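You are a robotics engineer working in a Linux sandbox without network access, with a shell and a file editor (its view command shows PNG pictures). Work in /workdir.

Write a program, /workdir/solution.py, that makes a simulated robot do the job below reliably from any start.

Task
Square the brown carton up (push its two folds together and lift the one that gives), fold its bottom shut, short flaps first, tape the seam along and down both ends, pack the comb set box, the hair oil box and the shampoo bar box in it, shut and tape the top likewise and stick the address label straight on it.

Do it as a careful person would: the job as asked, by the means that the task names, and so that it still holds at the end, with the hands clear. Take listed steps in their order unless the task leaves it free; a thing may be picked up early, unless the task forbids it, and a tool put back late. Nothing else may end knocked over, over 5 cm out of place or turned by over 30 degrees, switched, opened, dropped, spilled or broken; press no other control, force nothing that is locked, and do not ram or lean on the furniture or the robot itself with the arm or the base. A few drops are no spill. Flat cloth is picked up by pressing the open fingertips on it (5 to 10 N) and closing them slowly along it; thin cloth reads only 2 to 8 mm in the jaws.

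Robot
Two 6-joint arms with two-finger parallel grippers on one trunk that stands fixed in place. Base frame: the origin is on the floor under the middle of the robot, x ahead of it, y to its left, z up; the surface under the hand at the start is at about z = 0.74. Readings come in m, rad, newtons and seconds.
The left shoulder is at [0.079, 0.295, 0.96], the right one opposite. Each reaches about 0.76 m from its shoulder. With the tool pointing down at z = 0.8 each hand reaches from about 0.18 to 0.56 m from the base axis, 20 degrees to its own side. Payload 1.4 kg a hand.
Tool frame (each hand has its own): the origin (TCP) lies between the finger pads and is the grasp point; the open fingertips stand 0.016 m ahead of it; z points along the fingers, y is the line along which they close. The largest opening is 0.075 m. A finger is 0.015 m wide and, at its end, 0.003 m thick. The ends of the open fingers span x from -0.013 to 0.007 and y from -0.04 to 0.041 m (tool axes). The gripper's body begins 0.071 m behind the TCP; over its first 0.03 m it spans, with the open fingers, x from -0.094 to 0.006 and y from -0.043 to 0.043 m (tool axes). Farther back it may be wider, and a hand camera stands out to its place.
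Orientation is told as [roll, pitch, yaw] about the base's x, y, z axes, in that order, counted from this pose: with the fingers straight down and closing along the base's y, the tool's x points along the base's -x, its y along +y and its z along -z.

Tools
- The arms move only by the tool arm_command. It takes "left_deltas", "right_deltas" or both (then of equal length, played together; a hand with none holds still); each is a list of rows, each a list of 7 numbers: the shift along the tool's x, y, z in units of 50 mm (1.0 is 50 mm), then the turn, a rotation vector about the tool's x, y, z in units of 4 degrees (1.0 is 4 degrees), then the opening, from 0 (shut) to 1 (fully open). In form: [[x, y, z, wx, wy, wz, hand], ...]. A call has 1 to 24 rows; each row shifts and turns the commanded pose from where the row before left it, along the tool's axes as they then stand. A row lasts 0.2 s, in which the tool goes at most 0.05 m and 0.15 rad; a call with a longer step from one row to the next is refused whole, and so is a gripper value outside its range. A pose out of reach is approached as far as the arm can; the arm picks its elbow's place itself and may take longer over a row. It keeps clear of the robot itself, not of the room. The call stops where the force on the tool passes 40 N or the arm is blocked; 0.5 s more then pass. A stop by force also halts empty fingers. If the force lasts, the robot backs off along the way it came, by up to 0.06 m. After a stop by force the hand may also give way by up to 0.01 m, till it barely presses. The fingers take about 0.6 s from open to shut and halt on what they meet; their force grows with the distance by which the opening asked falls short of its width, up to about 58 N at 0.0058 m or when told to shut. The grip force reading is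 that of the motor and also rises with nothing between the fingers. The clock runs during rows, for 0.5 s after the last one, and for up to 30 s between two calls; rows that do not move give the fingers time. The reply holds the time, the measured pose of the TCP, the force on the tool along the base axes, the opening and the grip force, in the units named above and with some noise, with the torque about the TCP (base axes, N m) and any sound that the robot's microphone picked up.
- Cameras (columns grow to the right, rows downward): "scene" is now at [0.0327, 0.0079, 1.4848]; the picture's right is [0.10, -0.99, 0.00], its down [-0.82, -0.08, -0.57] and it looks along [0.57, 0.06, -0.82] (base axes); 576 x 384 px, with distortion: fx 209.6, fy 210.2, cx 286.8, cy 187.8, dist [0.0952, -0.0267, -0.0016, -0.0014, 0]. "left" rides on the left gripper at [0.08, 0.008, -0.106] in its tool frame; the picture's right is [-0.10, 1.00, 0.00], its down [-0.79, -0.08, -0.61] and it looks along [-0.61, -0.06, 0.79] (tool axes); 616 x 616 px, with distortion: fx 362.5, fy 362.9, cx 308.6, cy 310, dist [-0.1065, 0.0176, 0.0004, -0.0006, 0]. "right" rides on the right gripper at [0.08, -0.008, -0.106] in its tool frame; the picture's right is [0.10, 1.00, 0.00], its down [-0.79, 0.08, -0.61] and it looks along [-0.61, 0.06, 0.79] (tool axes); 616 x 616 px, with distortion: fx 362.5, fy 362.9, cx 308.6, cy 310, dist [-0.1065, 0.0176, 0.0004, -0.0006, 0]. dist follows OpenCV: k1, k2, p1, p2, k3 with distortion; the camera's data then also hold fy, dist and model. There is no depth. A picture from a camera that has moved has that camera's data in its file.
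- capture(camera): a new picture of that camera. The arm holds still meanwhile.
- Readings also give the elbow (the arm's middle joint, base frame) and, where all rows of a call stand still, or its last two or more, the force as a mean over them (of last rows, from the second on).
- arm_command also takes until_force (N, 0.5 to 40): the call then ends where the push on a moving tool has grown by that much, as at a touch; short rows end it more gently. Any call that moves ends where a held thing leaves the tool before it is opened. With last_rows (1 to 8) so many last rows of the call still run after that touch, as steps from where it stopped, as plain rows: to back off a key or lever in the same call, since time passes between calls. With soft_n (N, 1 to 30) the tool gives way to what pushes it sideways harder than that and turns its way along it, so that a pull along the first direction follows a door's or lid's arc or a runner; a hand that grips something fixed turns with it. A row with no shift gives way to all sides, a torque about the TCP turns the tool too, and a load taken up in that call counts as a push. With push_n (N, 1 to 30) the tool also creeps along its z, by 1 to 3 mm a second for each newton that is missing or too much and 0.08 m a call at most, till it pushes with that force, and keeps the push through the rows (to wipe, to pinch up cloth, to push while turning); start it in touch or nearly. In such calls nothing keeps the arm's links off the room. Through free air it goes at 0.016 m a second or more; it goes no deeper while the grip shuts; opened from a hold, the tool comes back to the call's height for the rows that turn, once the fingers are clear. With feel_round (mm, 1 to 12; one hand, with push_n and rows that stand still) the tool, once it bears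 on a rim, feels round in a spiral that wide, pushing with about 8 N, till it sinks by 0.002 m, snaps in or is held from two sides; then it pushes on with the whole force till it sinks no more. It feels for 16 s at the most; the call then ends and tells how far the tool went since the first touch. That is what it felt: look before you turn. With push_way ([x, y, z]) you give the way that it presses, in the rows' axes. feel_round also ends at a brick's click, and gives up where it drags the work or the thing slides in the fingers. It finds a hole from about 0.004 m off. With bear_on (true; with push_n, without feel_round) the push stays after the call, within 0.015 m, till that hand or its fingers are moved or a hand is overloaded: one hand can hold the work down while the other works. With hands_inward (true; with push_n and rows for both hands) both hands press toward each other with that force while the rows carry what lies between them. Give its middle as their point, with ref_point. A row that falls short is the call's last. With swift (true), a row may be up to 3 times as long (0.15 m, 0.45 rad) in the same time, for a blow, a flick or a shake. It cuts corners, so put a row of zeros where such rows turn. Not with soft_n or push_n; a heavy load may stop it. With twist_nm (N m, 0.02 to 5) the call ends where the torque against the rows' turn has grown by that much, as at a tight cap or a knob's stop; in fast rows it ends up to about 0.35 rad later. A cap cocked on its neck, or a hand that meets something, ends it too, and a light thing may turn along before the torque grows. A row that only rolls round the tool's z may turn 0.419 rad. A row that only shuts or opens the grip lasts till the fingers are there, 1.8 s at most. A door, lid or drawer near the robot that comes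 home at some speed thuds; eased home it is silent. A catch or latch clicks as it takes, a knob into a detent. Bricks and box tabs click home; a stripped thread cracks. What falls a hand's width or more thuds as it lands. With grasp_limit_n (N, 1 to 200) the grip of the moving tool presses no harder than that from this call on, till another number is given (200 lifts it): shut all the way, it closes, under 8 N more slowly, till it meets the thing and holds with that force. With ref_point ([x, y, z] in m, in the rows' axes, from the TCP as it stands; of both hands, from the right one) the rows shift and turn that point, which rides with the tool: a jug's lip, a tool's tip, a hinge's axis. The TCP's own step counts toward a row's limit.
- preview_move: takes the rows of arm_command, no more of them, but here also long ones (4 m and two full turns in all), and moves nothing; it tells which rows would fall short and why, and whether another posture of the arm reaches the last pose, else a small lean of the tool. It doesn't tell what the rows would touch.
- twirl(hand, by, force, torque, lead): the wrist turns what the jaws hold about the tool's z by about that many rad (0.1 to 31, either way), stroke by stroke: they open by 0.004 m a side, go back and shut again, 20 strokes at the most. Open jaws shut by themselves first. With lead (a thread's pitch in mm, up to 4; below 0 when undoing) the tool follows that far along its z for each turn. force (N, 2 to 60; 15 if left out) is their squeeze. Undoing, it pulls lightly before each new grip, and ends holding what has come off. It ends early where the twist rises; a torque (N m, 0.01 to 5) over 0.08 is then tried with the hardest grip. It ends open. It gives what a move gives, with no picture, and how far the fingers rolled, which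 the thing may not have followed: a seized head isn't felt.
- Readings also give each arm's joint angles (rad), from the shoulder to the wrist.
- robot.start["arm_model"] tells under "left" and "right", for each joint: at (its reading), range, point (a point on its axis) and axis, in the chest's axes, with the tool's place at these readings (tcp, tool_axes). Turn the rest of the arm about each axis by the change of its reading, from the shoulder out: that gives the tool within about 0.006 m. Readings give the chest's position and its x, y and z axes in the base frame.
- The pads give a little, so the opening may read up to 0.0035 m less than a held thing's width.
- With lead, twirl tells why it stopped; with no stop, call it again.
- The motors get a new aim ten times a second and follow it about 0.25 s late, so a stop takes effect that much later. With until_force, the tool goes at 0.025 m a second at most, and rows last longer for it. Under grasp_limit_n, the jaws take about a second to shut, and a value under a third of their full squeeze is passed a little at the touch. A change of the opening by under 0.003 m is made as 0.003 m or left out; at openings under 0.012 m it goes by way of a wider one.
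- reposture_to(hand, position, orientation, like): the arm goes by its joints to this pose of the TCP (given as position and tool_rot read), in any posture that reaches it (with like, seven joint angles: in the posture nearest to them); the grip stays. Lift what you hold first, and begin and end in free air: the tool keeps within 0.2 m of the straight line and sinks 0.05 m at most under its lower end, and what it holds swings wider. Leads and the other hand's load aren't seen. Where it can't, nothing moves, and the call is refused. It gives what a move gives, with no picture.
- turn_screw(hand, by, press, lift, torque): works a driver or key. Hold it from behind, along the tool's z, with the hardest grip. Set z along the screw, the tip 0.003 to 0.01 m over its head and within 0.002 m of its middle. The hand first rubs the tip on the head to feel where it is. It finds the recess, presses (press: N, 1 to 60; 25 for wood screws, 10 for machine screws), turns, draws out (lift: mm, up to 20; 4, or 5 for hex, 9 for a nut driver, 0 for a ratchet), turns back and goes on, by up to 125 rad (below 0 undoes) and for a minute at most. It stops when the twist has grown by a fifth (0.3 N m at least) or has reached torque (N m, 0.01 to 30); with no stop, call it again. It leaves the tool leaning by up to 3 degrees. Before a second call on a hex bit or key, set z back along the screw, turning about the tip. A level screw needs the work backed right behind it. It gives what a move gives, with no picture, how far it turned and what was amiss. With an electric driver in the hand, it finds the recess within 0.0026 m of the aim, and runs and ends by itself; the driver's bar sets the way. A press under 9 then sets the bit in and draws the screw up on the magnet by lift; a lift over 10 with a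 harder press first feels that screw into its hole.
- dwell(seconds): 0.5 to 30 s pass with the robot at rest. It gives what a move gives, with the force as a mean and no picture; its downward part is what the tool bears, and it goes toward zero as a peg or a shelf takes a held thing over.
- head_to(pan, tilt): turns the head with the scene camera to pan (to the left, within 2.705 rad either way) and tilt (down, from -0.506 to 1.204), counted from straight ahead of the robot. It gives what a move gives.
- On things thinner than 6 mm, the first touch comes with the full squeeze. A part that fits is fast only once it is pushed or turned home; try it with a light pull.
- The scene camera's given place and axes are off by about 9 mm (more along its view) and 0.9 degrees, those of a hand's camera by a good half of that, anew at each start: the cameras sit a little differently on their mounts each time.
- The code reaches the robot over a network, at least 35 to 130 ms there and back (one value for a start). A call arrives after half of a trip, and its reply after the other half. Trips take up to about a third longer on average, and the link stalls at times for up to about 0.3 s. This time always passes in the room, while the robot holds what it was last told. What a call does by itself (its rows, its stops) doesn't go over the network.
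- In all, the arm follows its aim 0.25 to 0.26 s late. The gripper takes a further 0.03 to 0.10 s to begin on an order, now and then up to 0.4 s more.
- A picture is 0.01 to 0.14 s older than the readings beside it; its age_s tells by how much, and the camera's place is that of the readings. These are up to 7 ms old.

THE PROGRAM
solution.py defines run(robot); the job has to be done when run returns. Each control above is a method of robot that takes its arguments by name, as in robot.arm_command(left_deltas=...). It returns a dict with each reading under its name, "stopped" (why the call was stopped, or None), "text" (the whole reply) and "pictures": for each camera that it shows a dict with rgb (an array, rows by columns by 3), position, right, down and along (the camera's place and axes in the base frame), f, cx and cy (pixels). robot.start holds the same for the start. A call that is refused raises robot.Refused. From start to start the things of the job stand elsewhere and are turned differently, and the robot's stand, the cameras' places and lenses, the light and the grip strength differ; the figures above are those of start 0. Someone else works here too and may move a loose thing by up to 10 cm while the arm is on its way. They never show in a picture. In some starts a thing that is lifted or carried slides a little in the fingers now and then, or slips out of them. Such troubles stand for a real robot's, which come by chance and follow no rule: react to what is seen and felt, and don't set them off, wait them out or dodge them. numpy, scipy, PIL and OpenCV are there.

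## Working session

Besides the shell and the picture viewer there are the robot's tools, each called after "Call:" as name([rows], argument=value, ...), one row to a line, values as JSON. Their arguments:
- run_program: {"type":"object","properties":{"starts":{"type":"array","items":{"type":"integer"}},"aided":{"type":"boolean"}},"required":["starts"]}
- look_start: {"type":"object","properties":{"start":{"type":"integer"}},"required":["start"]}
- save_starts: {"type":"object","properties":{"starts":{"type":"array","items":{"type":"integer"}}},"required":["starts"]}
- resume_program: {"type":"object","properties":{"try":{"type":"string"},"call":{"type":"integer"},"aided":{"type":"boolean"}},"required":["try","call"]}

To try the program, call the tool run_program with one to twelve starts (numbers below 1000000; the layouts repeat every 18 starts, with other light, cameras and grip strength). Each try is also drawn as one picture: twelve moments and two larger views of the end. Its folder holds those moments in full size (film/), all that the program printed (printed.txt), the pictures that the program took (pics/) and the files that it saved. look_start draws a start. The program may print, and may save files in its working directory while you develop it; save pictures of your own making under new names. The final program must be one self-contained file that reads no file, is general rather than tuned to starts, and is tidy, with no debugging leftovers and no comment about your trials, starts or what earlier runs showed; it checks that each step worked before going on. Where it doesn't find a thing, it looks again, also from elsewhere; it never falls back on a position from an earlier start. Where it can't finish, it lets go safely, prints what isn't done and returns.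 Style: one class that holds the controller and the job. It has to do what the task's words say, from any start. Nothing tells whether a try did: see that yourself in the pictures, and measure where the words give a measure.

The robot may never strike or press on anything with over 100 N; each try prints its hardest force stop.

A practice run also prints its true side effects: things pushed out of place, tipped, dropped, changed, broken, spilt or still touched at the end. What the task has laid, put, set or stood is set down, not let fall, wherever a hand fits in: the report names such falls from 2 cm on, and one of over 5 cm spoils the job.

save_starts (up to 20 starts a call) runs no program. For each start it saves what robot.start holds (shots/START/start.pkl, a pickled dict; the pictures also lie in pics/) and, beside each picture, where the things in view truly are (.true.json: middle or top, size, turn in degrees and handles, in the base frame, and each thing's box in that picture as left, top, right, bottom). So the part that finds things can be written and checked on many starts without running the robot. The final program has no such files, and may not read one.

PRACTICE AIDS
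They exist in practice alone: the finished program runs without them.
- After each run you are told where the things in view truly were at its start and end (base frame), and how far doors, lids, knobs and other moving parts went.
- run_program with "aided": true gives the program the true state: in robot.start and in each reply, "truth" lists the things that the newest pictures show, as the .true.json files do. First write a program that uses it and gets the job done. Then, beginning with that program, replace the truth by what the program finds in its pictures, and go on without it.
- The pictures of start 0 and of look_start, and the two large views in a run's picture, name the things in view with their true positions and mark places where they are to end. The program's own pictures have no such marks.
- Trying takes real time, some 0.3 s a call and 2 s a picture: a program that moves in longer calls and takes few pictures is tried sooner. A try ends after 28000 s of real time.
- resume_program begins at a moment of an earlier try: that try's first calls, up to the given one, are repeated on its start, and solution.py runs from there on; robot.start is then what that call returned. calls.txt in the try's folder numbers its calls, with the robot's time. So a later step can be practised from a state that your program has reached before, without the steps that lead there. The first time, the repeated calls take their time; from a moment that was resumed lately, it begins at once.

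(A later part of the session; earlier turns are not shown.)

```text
truly, at the start (base frame, m): brown carton middle [0.488, -0.05, 0.742], turned -95.0 degrees; comb set box middle [0.385, 0.272, 0.753], turned 90.0 degrees; brown carton inside top [0.443, -0.046, 0.828], turned -95.0 degrees; hair oil box middle [0.479, 0.207, 0.76], turned -88.0 degrees; shampoo bar box middle [0.558, 0.168, 0.756], turned -73.0 degrees; address label middle [0.649, 0.185, 0.815], turned -90.0 degrees; brown carton front bottom flap middle [0.394, -0.043, 0.742], turned to 0.0 degrees (shut 90.0, open 0.0); brown carton left bottom flap middle [0.401, -0.008, 0.749], turned to 0.0 degrees (shut 90.0, open 0.0); brown carton back bottom flap middle [0.381, -0.212, 0.752], turned to 0.0 degrees (shut 90.0, open 0.0); brown carton left wall middle [0.491, -0.015, 0.749], turned to 2.0 degrees (shut 90.0, open 0.0); brown carton back wall middle [0.474, -0.219, 0.752], turned to 178.0 degrees (shut 90.0, open 0.0); label feeder middle [0.675, 0.185, 0.777], turned -90.0 degrees; brown carton left top flap middle [0.58, -0.022, 0.749], turned to 0.0 degrees (shut 90.0, open 0.0); brown carton front top flap middle [0.581, -0.057, 0.742], turned to 0.0 degrees (shut 90.0, open 0.0); brown carton back top flap middle [0.568, -0.227, 0.752], turned to 0.0 degrees (shut 90.0, open 0.0)
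truly, at the end (base frame, m): brown carton middle [0.555, -0.047, 0.792], turned -91.0 degrees; brown carton inside top [0.468, -0.044, 0.748], turned -91.0 degrees; hair oil box middle [0.479, 0.207, 0.76], turned -88.0 degrees; shampoo bar box middle [0.558, 0.168, 0.756], turned -73.0 degrees; address label middle [0.649, 0.185, 0.815], turned -90.0 degrees; brown carton back top flap middle [0.382, -0.049, 0.886], turned to 1.2 degrees (shut 90.0, open 0.0); brown carton left top flap middle [0.471, 0.074, 0.882], turned to 0.4 degrees (shut 90.0, open 0.0); brown carton front top flap middle [0.554, -0.047, 0.886], turned to 1.3 degrees (shut 90.0, open 0.0); brown carton back wall middle [0.381, -0.049, 0.792], turned to 92.3 degrees (shut 90.0, open 0.0); brown carton left wall middle [0.471, 0.074, 0.792], turned to 87.7 degrees (shut 90.0, open 0.0); brown carton left bottom flap middle [0.471, 0.031, 0.748], turned to 93.6 degrees (shut 90.0, open 0.0); brown carton back bottom flap middle [0.424, -0.05, 0.742], turned to 90.3 degrees (shut 90.0, open 0.0); brown carton front bottom flap middle [0.512, -0.046, 0.742], turned to 90.3 degrees (shut 90.0, open 0.0); brown carton right top flap middle [0.465, -0.17, 0.882], turned to 0.0 degrees (shut 90.0, open 0.0); brown carton right bottom flap middle [0.464, -0.126, 0.746], turned to 90.7 degrees (shut 90.0, open 0.0); brown carton right wall middle [0.465, -0.17, 0.792], turned to 87.7 degrees (shut 90.0, open 0.0)
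truly, parts that move: brown carton front bottom flap turns from 90 (shut) to 0 (open) degrees: 0 at the start, 0 to 90.8 on the way, 90.3 at the end; brown carton left bottom flap turns from 90 (shut) to 0 (open) degrees: 0 at the start, -0.7 to 164.9 on the way, 93.6 at the end; brown carton back bottom flap turns from 90 (shut) to 0 (open) degrees: 0 at the start, -11 to 90.5 on the way, 90.3 at the end; brown carton left wall turns from 90 (shut) to 0 (open) degrees: 2 at the start, 2 to 133.6 on the way, 87.7 at the end; brown carton back wall turns from 90 (shut) to 0 (open) degrees: 178 at the start, 46.4 to 178 on the way, 92.3 at the end; brown carton left top flap turns from 90 (shut) to 0 (open) degrees: 0 at the start, 0 to 1.5 on the way, 0.4 at the end; brown carton front top flap turns from 90 (shut) to 0 (open) degrees: 0 at the start, -4.4 to 2.7 on the way, 1.3 at the end; brown carton back top flap turns from 90 (shut) to 0 (open) degrees: 0 at the start, -0.2 to 3.3 on the way, 1.2 at the end

start 26: the program ran to its end; ended at 1004 s after 708 calls; force stops 5, the hardest at 44 N; side effects: none; picture: runs/076_start26/film.png
truly, at the start (base frame, m): brown carton middle [0.366, 0.101, 0.742], turned -86.0 degrees; comb set box middle [0.261, 0.356, 0.753], turned 88.0 degrees; brown carton inside top [0.322, 0.098, 0.828], turned -86.0 degrees; hair oil box middle [0.337, 0.308, 0.76], turned -93.0 degrees; shampoo bar box middle [0.423, 0.287, 0.756], turned -92.0 degrees; address label middle [0.506, 0.295, 0.815], turned -88.0 degrees; brown carton back bottom flap middle [0.285, -0.075, 0.752], turned to 0.0 degrees (shut 90.0, open 0.0); brown carton front bottom flap middle [0.273, 0.094, 0.742], turned to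 0.0 degrees (shut 90.0, open 0.0); brown carton left bottom flap middle [0.274, 0.13, 0.749], turned to 0.0 degrees (shut 90.0, open 0.0); brown carton back wall middle [0.379, -0.068, 0.752], turned to 178.0 degrees (shut 90.0, open 0.0); brown carton left wall middle [0.364, 0.136, 0.749], turned to 2.0 degrees (shut 90.0, open 0.0); brown carton back top flap middle [0.472, -0.061, 0.752], turned to 0.0 degrees (shut 90.0, open 0.0); brown carton front top flap middle [0.46, 0.108, 0.742], turned to 0.0 degrees (shut 90.0, open 0.0); brown carton left top flap middle [0.453, 0.143, 0.749], turned to 0.0 degrees (shut 90.0, open 0.0); label feeder middle [0.532, 0.296, 0.777], turned -88.0 degrees; red tape gun middle [0.388, -0.332, 0.769], turned -16.0 degrees
truly, at the end (base frame, m): brown carton middle [0.541, -0.038, 0.792], turned -90.0 degrees; comb set box middle [0.507, -0.074, 0.76], turned 87.0 degrees; brown carton inside top [0.454, -0.038, 0.748], turned -90.0 degrees; hair oil box middle [0.397, -0.07, 0.767], turned -85.0 degrees; shampoo bar box middle [0.423, 0.287, 0.756], turned -92.0 degrees; address label middle [0.506, 0.295, 0.815], turned -88.0 degrees; brown carton left top flap middle [0.453, 0.081, 0.882], turned to 0.0 degrees (shut 90.0, open 0.0); brown carton back top flap middle [0.368, -0.045, 0.886], turned to 1.2 degrees (shut 90.0, open 0.0); brown carton front top flap middle [0.54, -0.038, 0.886], turned to 1.1 degrees (shut 90.0, open 0.0); brown carton left wall middle [0.453, 0.081, 0.792], turned to 87.8 degrees (shut 90.0, open 0.0); brown carton back wall middle [0.367, -0.045, 0.792], turned to 92.2 degrees (shut 90.0, open 0.0); brown carton left bottom flap middle [0.455, 0.037, 0.746], turned to 90.1 degrees (shut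 90.0, open 0.0); brown carton right top flap middle [0.455, -0.163, 0.882], turned to 0.3 degrees (shut 90.0, open 0.0); brown carton back bottom flap middle [0.41, -0.045, 0.742], turned to 90.0 degrees (shut 90.0, open 0.0); brown carton front bottom flap middle [0.498, -0.038, 0.742], turned to 90.3 degrees (shut 90.0, open 0.0); brown carton right bottom flap middle [0.453, -0.12, 0.746], turned to 90.0 degrees (shut 90.0, open 0.0)
truly, parts that move: brown carton back bottom flap turns from 90 (shut) to 0 (open) degrees: 0 at the start, -9.9 to 90.1 on the way, 90 at the end; brown carton front bottom flap turns from 90 (shut) to 0 (open) degrees: 0 at the start, -0.1 to 90.7 on the way, 90.3 at the end; brown carton left bottom flap turns from 90 (shut) to 0 (open) degrees: 0 at the start, 0 to 164.9 on the way, 90.1 at the end; brown carton back wall turns from 90 (shut) to 0 (open) degrees: 178 at the start, 46 to 178 on the way, 92.2 at the end; brown carton left wall turns from 90 (shut) to 0 (open) degrees: 2 at the start, 2 to 134 on the way, 87.8 at the end; brown carton back top flap turns from 90 (shut) to 0 (open) degrees: 0 at the start, -0.1 to 2.3 on the way, 1.2 at the end; brown carton front top flap turns from 90 (shut) to 0 (open) degrees: 0 at the start, -6.4 to 2.5 on the way, 1.1 at the end; brown carton left top flap turns from 90 (shut) to 0 (open) degrees: 0 at the start, 0 to 0 on the way, 0 at the end

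start 27: the program ran to its end; ended at 886 s after 579 calls; force stops 0; side effects: post carton left top is still touched; picture: runs/076_start27/film.png
truly, at the start (base frame, m): brown carton middle [0.423, -0.051, 0.742], turned -85.0 degrees; comb set box middle [0.279, 0.196, 0.753], turned -68.0 degrees; brown carton inside top [0.379, -0.055, 0.828], turned -85.0 degrees; hair oil box middle [0.377, 0.177, 0.76], turned -82.0 degrees; shampoo bar box middle [0.463, 0.181, 0.756], turned 74.0 degrees; address label middle [0.563, 0.205, 0.815], turned -105.0 degrees; brown carton left bottom flap middle [0.33, -0.024, 0.749], turned to 0.0 degrees (shut 90.0, open 0.0); brown carton front bottom flap middle [0.33, -0.06, 0.742], turned to 0.0 degrees (shut 90.0, open 0.0); brown carton left wall middle [0.42, -0.016, 0.749], turned to 2.0 degrees (shut 90.0, open 0.0); brown carton back bottom flap middle [0.346, -0.229, 0.752], turned to 0.0 degrees (shut 90.0, open 0.0); brown carton back wall middle [0.439, -0.22, 0.752], turned to 178.0 degrees (shut 90.0, open 0.0); brown carton left top flap middle [0.509, -0.008, 0.749], turned to 0.0 degrees (shut 90.0, open 0.0); brown carton front top flap middle [0.517, -0.042, 0.742], turned to 0.0 degrees (shut 90.0, open 0.0); brown carton back top flap middle [0.532, -0.211, 0.752], turned to 0.0 degrees (shut 90.0, open 0.0); label feeder middle [0.589, 0.198, 0.777], turned -105.0 degrees; red tape gun middle [0.446, -0.415, 0.769], turned 14.0 degrees
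truly, at the end (base frame, m): brown carton middle [0.675, 0.004, 0.793], turned -32.0 degrees; comb set box middle [0.279, 0.196, 0.753], turned -68.0 degrees; hair oil box middle [0.377, 0.177, 0.76], turned -82.0 degrees; shampoo bar box middle [0.463, 0.181, 0.756], turned 74.0 degrees; address label middle [0.563, 0.205, 0.815], turned -105.0 degrees; brown carton left top flap middle [0.53, -0.008, 0.883], turned to 1.9 degrees (shut 90.0, open 0.0); brown carton left wall middle [0.528, -0.007, 0.793], turned to 87.7 degrees (shut 90.0, open 0.0); brown carton left bottom flap middle [0.565, -0.028, 0.75], turned to 95.5 degrees (shut 90.0, open 0.0); label feeder middle [0.588, 0.198, 0.777], turned -105.0 degrees; brown carton front top flap middle [0.675, 0.003, 0.887], turned to 1.2 degrees (shut 90.0, open 0.0); brown carton front bottom flap middle [0.652, -0.032, 0.742], turned to 90.3 degrees (shut 90.0, open 0.0); brown carton back top flap middle [0.589, -0.146, 0.887], turned to 1.0 degrees (shut 90.0, open 0.0); brown carton back wall middle [0.589, -0.146, 0.793], turned to 92.3 degrees (shut 90.0, open 0.0); brown carton back bottom flap middle [0.611, -0.11, 0.742], turned to 90.3 degrees (shut 90.0, open 0.0); brown carton right bottom flap middle [0.698, -0.114, 0.75], turned to 95.4 degrees (shut 90.0, open 0.0); brown carton right top flap middle [0.735, -0.135, 0.882], turned to 0.4 degrees (shut 90.0, open 0.0)
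truly, parts that move: brown carton left bottom flap turns from 90 (shut) to 0 (open) degrees: 0 at the start, -0.8 to 162.3 on the way, 95.5 at the end; brown carton front bottom flap turns from 90 (shut) to 0 (open) degrees: 0 at the start, 0 to 90.8 on the way, 90.3 at the end; brown carton left wall turns from 90 (shut) to 0 (open) degrees: 2 at the start, 2 to 133.2 on the way, 87.7 at the end; brown carton back bottom flap turns from 90 (shut) to 0 (open) degrees: 0 at the start, -10.1 to 90.5 on the way, 90.3 at the end; brown carton back wall turns from 90 (shut) to 0 (open) degrees: 178 at the start, 46.8 to 178 on the way, 92.3 at the end; brown carton left top flap turns from 90 (shut) to 0 (open) degrees: 0 at the start, 0 to 3.4 on the way, 1.9 at the end; brown carton front top flap turns from 90 (shut) to 0 (open) degrees: 0 at the start, 0 to 2.2 on the way, 1.2 at the end; brown carton back top flap turns from 90 (shut) to 0 (open) degrees: 0 at the start, 0 to 1.9 on the way, 1 at the end

start 28: the program ran to its end; ended at 1173 s after 691 calls; force stops 0; side effects: gift comb broken; gift comb was dropped, not set down; picture: runs/076_start28/film.png
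truly, at the start (base frame, m): brown carton middle [0.337, -0.001, 0.742], turned -95.0 degrees; comb set box middle [0.232, 0.249, 0.753], turned 87.0 degrees; brown carton inside top [0.293, 0.003, 0.828], turned -95.0 degrees; hair oil box middle [0.345, 0.321, 0.76], turned 55.0 degrees; shampoo bar box middle [0.377, 0.18, 0.756], turned -90.0 degrees; address label middle [0.501, 0.229, 0.815], turned -91.0 degrees; brown carton front bottom flap middle [0.244, 0.007, 0.742], turned to 0.0 degrees (shut 90.0, open 0.0); brown carton left bottom flap middle [0.251, 0.042, 0.749], turned to 0.0 degrees (shut 90.0, open 0.0); brown carton left wall middle [0.34, 0.034, 0.749], turned to 2.0 degrees (shut 90.0, open 0.0); brown carton back bottom flap middle [0.229, -0.162, 0.752], turned to 0.0 degrees (shut 90.0, open 0.0); brown carton back wall middle [0.323, -0.17, 0.752], turned to 178.0 degrees (shut 90.0, open 0.0); brown carton left top flap middle [0.43, 0.026, 0.749], turned to 0.0 degrees (shut 90.0, open 0.0); brown carton front top flap middle [0.431, -0.009, 0.742], turned to 0.0 degrees (shut 90.0, open 0.0); label feeder middle [0.527, 0.229, 0.777], turned -91.0 degrees; brown carton back top flap middle [0.416, -0.178, 0.752], turned to 0.0 degrees (shut 90.0, open 0.0); red tape gun middle [0.386, -0.396, 0.769], turned 28.0 degrees
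truly, at the end (base frame, m): brown carton middle [0.414, -0.017, 0.792], turned -92.0 degrees; comb set box middle [0.252, 0.24, 0.753], turned 152.0 degrees; brown carton inside top [0.328, -0.015, 0.748], turned -92.0 degrees; hair oil box middle [0.345, 0.321, 0.76], turned 55.0 degrees; shampoo bar box middle [0.377, 0.18, 0.756], turned -90.0 degrees; address label middle [0.498, 0.234, 0.815], turned -94.0 degrees; brown carton back top flap middle [0.253, -0.011, 0.885], turned to 15.9 degrees (shut 90.0, open 0.0); brown carton front top flap middle [0.413, -0.017, 0.886], turned to 1.1 degrees (shut 90.0, open 0.0); brown carton left top flap middle [0.331, 0.108, 0.882], turned to 0.0 degrees (shut 90.0, open 0.0); brown carton right top flap middle [0.324, -0.136, 0.882], turned to 0.2 degrees (shut 90.0, open 0.0); brown carton back wall middle [0.241, -0.011, 0.792], turned to 89.6 degrees (shut 90.0, open 0.0); brown carton left wall middle [0.331, 0.108, 0.792], turned to 90.4 degrees (shut 90.0, open 0.0); brown carton left bottom flap middle [0.33, 0.065, 0.746], turned to 90.9 degrees (shut 90.0, open 0.0); brown carton back bottom flap middle [0.284, -0.012, 0.742], turned to 90.3 degrees (shut 90.0, open 0.0); brown carton front bottom flap middle [0.371, -0.016, 0.742], turned to 90.3 degrees (shut 90.0, open 0.0); brown carton right wall middle [0.323, -0.136, 0.792], turned to 90.4 degrees (shut 90.0, open 0.0)
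truly, parts that move: brown carton front bottom flap turns from 90 (shut) to 0 (open) degrees: 0 at the start, 0 to 90.9 on the way, 90.3 at the end; brown carton left bottom flap turns from 90 (shut) to 0 (open) degrees: 0 at the start, -0.1 to 163.2 on the way, 90.9 at the end; brown carton left wall turns from 90 (shut) to 0 (open) degrees: 2 at the start, 2 to 134.9 on the way, 90.4 at the end; brown carton back bottom flap turns from 90 (shut) to 0 (open) degrees: 0 at the start, -11.1 to 90.7 on the way, 90.3 at the end; brown carton back wall turns from 90 (shut) to 0 (open) degrees: 178 at the start, 45.1 to 178 on the way, 89.6 at the end; brown carton left top flap turns from 90 (shut) to 0 (open) degrees: 0 at the start, 0 to 0 on the way, 0 at the end; brown carton front top flap turns from 90 (shut) to 0 (open) degrees: 0 at the start, -10.4 to 2.6 on the way, 1.1 at the end; brown carton back top flap turns from 90 (shut) to 0 (open) degrees: 0 at the start, -0.5 to 38.2 on the way, 15.9 at the end

start 29: the program ran to its end; ended at 1293 s after 827 calls; force stops 0; side effects: none; picture: runs/076_start29/film.png
truly, at the start (base frame, m): brown carton middle [0.366, -0.063, 0.742], turned -100.0 degrees; comb set box middle [0.239, 0.234, 0.753], turned 81.0 degrees; brown carton inside top [0.322, -0.056, 0.828], turned -100.0 degrees; hair oil box middle [0.326, 0.175, 0.76], turned -91.0 degrees; shampoo bar box middle [0.409, 0.174, 0.756], turned -89.0 degrees; address label middle [0.511, 0.208, 0.815], turned -112.0 degrees; brown carton front bottom flap middle [0.274, -0.047, 0.742], turned to 0.0 degrees (shut 90.0, open 0.0); brown carton left wall middle [0.372, -0.029, 0.749], turned to 2.0 degrees (shut 90.0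, open 0.0); brown carton left bottom flap middle [0.283, -0.013, 0.749], turned to 0.0 degrees (shut 90.0, open 0.0); brown carton back wall middle [0.337, -0.231, 0.752], turned to 178.0 degrees (shut 90.0, open 0.0); brown carton back bottom flap middle [0.244, -0.215, 0.752], turned to 0.0 degrees (shut 90.0, open 0.0); brown carton front top flap middle [0.458, -0.08, 0.742], turned to 0.0 degrees (shut 90.0, open 0.0); brown carton left top flap middle [0.461, -0.044, 0.749], turned to 0.0 degrees (shut 90.0, open 0.0); label feeder middle [0.535, 0.198, 0.777], turned -112.0 degrees; brown carton back top flap middle [0.429, -0.247, 0.752], turned to 0.0 degrees (shut 90.0, open 0.0); red tape gun middle [0.378, -0.432, 0.769], turned 7.0 degrees
truly, at the end (base frame, m): brown carton middle [0.435, -0.214, 0.792], turned -101.0 degrees; comb set box middle [0.4, -0.245, 0.76], turned 77.0 degrees; address label middle [0.511, 0.208, 0.815], turned -112.0 degrees; brown carton back top flap middle [0.297, -0.195, 0.869], turned to 53.3 degrees (shut 90.0, open 0.0); brown carton right top flap middle [0.333, -0.278, 0.84], turned to 88.9 degrees (shut 90.0, open 0.0); brown carton front top flap middle [0.405, -0.209, 0.873], turned to 45.6 degrees (shut 90.0, open 0.0); brown carton right wall middle [0.326, -0.321, 0.792], turned to 87.7 degrees (shut 90.0, open 0.0); brown carton back wall middle [0.263, -0.188, 0.792], turned to 92.3 degrees (shut 90.0, open 0.0); brown carton left top flap middle [0.365, -0.124, 0.833], turned to 98.5 degrees (shut 90.0, open 0.0); red tape gun middle [0.328, -0.505, 0.769], turned 41.0 degrees; brown carton left wall middle [0.372, -0.082, 0.792], turned to 87.7 degrees (shut 90.0, open 0.0); label feeder middle [0.535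, 0.198, 0.777], turned -112.0 degrees
truly, parts that move: brown carton front bottom flap turns from 90 (shut) to 0 (open) degrees: 0 at the start, 0 to 90.7 on the way, 90 at the end; brown carton left wall turns from 90 (shut) to 0 (open) degrees: 2 at the start, 2 to 133.3 on the way, 87.7 at the end; brown carton left bottom flap turns from 90 (shut) to 0 (open) degrees: 0 at the start, 0 to 165.2 on the way, 89.7 at the end; brown carton back wall turns from 90 (shut) to 0 (open) degrees: 178 at the start, 46.7 to 178 on the way, 92.3 at the end; brown carton back bottom flap turns from 90 (shut) to 0 (open) degrees: 0 at the start, -9.8 to 90.5 on the way, 90 at the end; brown carton front top flap turns from 90 (shut) to 0 (open) degrees: 0 at the start, -4 to 79.9 on the way, 45.6 at the end; brown carton left top flap turns from 90 (shut) to 0 (open) degrees: 0 at the start, -1.9 to 162.3 on the way, 98.5 at the end; brown carton back top flap turns from 90 (shut) to 0 (open) degrees: 0 at the start, 0 to 90.3 on the way, 53.3 at the end

start 31: the program ran to its end; ended at 896 s after 566 calls; force stops 0; side effects: none; picture: runs/076_start31/film.png
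truly, at the start (base frame, m): brown carton middle [0.305, -0.059, 0.742], turned -91.0 degrees; comb set box middle [0.201, 0.193, 0.753], turned -96.0 degrees; brown carton inside top [0.26, -0.058, 0.828], turned -91.0 degrees; hair oil box middle [0.281, 0.167, 0.76], turned -84.0 degrees; shampoo bar box middle [0.355, 0.201, 0.756], turned -85.0 degrees; address label middle [0.46, 0.175, 0.815], turned -67.0 degrees; label feeder middle [0.484, 0.185, 0.777], turned -67.0 degrees; brown carton left wall middle [0.306, -0.024, 0.749], turned to 2.0 degrees (shut 90.0, open 0.0); brown carton left bottom flap middle [0.216, -0.022, 0.749], turned to 0.0 degrees (shut 90.0, open 0.0); brown carton front bottom flap middle [0.211, -0.057, 0.742], turned to 0.0 degrees (shut 90.0, open 0.0); brown carton left top flap middle [0.395, -0.026, 0.749], turned to 0.0 degrees (shut 90.0, open 0.0); brown carton front top flap middle [0.399, -0.061, 0.742], turned to 0.0 degrees (shut 90.0, open 0.0); brown carton back wall middle [0.301, -0.229, 0.752], turned to 178.0 degrees (shut 90.0, open 0.0); brown carton back bottom flap middle [0.207, -0.227, 0.752], turned to 0.0 degrees (shut 90.0, open 0.0); brown carton back top flap middle [0.395, -0.231, 0.752], turned to 0.0 degrees (shut 90.0, open 0.0); red tape gun middle [0.331, -0.431, 0.769], turned -1.0 degrees
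truly, at the end (base frame, m): brown carton middle [0.513, -0.029, 0.792], turned -82.0 degrees; comb set box middle [0.231, 0.191, 0.753], turned -87.0 degrees; brown carton inside top [0.427, -0.041, 0.748], turned -82.0 degrees; hair oil box middle [0.281, 0.167, 0.76], turned -84.0 degrees; shampoo bar box middle [0.355, 0.201, 0.756], turned -85.0 degrees; address label middle [0.456, 0.18, 0.815], turned -70.0 degrees; brown carton front top flap middle [0.512, -0.03, 0.886], turned to 1.4 degrees (shut 90.0, open 0.0); brown carton back top flap middle [0.343, -0.059, 0.886], turned to 1.1 degrees (shut 90.0, open 0.0); brown carton left top flap middle [0.411, 0.076, 0.882], turned to 0.0 degrees (shut 90.0, open 0.0); brown carton right top flap middle [0.445, -0.165, 0.882], turned to -0.3 degrees (shut 90.0, open 0.0); brown carton back wall middle [0.342, -0.059, 0.792], turned to 92.2 degrees (shut 90.0, open 0.0); brown carton left wall middle [0.411, 0.076, 0.792], turned to 87.8 degrees (shut 90.0, open 0.0); brown carton left bottom flap middle [0.418, 0.034, 0.75], turned to 95.8 degrees (shut 90.0, open 0.0); brown carton right wall middle [0.444, -0.165, 0.792], turned to 87.8 degrees (shut 90.0, open 0.0); brown carton front bottom flap middle [0.47, -0.035, 0.742], turned to 90.4 degrees (shut 90.0, open 0.0); brown carton back bottom flap middle [0.385, -0.053, 0.742], turned to 90.1 degrees (shut 90.0, open 0.0)
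truly, parts that move: brown carton left wall turns from 90 (shut) to 0 (open) degrees: 2 at the start, 2 to 135 on the way, 87.8 at the end; brown carton left bottom flap turns from 90 (shut) to 0 (open) degrees: 0 at the start, -1.4 to 163.1 on the way, 95.8 at the end; brown carton front bottom flap turns from 90 (shut) to 0 (open) degrees: 0 at the start, -0.4 to 90.8 on the way, 90.4 at the end; brown carton left top flap turns from 90 (shut) to 0 (open) degrees: 0 at the start, 0 to 0 on the way, 0 at the end; brown carton front top flap turns from 90 (shut) to 0 (open) degrees: 0 at the start, -9.8 to 2.7 on the way, 1.4 at the end; brown carton back wall turns from 90 (shut) to 0 (open) degrees: 178 at the start, 45 to 178 on the way, 92.2 at the end; brown carton back bottom flap turns from 90 (shut) to 0 (open) degrees: 0 at the start, -11 to 90.2 on the way, 90.1 at the end; brown carton back top flap turns from 90 (shut) to 0 (open) degrees: 0 at the start, 0 to 1.6 on the way, 1.1 at the end
```

```bash
cd /workdir && ls runs | tail -15 && cat tmp/dry_a.txt | tail -30
```

```text
073_start9
074_start16
075_start13
076_start18
076_start19
076_start20
076_start21
076_start23
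076_start24
076_start25
076_start26
076_start27
076_start28
076_start29
076_start31
   slide [0.498 0.096 0.557]
   whole 2.72 {'along': 0.002, 'lean': 24.0, 'tilt': 7.0} left-hair oil box=1.5@take_box+12 left-body=1.2@take_box+12 6s
     station whole 4.96 [ 0.526 -0.038  8.947] carton-table=4.9@there+2 68s
   slide_standing 3.76 {'x': 0.532, 'y': -0.032, 'yaw': 9.0, 'left': 0.0, 'right': 45.0} carton-table=3.8@slide_standing+11 2s
   slide_standing 3.76 {'x': 0.532, 'y': -0.032, 'yaw': 9.0, 'left': 0.0, 'right': 45.0} carton-table=3.8@slide_standing+11 2s
   slide_standing 180.60 {'x': 0.558, 'y': 0.022, 'yaw': 39.0, 'left': 0.829, 'right': 60.0} right-reach=180.3@slide_standing+14 right-gun=0.3@slide_standing+14 2s
   slow way right withdraw+4 {'carton': array([0.031, 0.015, 0.321]), 'gun': array([0.003, 0.003, 0.371])} -1.24 0.32 6s
   slide_standing 180.59 {'x': 0.546, 'y': 0.038, 'yaw': 22.0, 'left': 0.0, 'right': 60.0} right-reach=180.3@clamp+4 right-gun=0.3@clamp+4 1s
   slow way right clamp+4 {'carton': array([0.321, 0.009, 0.009]), 'gun': array([0.371, 0.014, 0.014])} 0.32 -1.24 3s
     station shut_near 1.68 [0.504 0.036 9.349] carton-table=1.2@there+2 left-reach=0.4@bend_flap+17 4s
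   slide_standing 0.92 {'x': 0.507, 'y': 0.039, 'yaw': 9.0, 'left': 1.0, 'right': 43.0} carton-table=0.9@slide_standing+11 2s
   shut_near 15.54 {'tilt': 82.0} left-reach=15.5@bend_flap+22 5s
     station armed 0.76 [ 0.49   0.068 64.236] carton-table=0.6@there+2 25s
   slide_standing 1770.36 {'x': 0.484, 'y': 0.068, 'yaw': 62.0, 'left': -0.843, 'right': 60.0} right-reach=1769.5@slide_standing+14 carton-table=0.8@slide_standing+11 9s
   NO WAY right withdraw+4 {'carton': array([ 0.031, -0.005,  0.342])} -4.11 0.16 18s
Trouble in trying to tape the seam: the right arm finds no free way.
   FAILED in tape its top gave up
   465s
LAYOUT 17 [  0.386  -0.263 -32.23 ] gun [  0.107  -0.568 -35.436]
   turn 0.52 {'x': 0.252, 'y': -0.642, 'yaw': 39.0, 'lean': 4.0} gun-leaflet=0.4@lay+11 3s
     station whole 62.14 [  0.465  -0.134 -28.608] carton-shampoo bar box=44.0@stand_up+18 carton-hair oil box=15.8@there+1 carton-comb set box=1.0@stand_up+18 carton-label=0.8@stand_up+10 carton-table=0.3@stand_up+18 carton-feeder=0.2@there+1 10s
   open_up(133,) 5.51 {'along': -0.02, 'tilt': 25.0, 'lean': 2.0, 'pitch': 61.0, 'swing': 35.0} left-body=1.8@press+1 right-gun=1.5@open_up+28 right-body=1.2@open_up+28 carton-shampoo bar box=0.7@open_up+39 carton-feeder=0.2@open_up+39 4s
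   stand_up 2.10 {'x': 0.413, 'y': -0.056, 'yaw': 34.0, 'swing': 14.0} carton-hair oil box=1.0@stand_up+18 carton-table=0.7@stand_up+18 carton-shampoo bar box=0.4@stand_up+18 2s
   slide_standing 3.30 {'x': 0.305, 'y': -0.191, 'yaw': -12.0, 'left': -2.0, 'right': 25.0} carton-shampoo bar box=2.2@slide_standing+9 carton-hair oil box=1.0@slide_standing+9 3s
     station armed 2.24 [ 0.471 -0.114 54.283] carton-shampoo bar box=1.0@there+2 carton-hair oil box=1.0@there+1 carton-label=0.2@there+2 4s
   slide_standing 494.07 {'x': 0.465, 'y': -0.108, 'yaw': 52.0, 'left': -0.08, 'right': 60.0} right-reach=475.3@slide_standing+14 right-body=11.0@clamp+9 carton-shampoo bar box=6.8@slide_standing+9 carton-hair oil box=1.0@slide_standing+9 3s
   NO WAY right withdraw+4 {'carton': array([ 0.031, -0.009,  0.185])} -2.08 0.25 18s
Trouble in trying to tape the seam: the right arm finds no free way.
   FAILED in tape its bottom gave up
   85s
```

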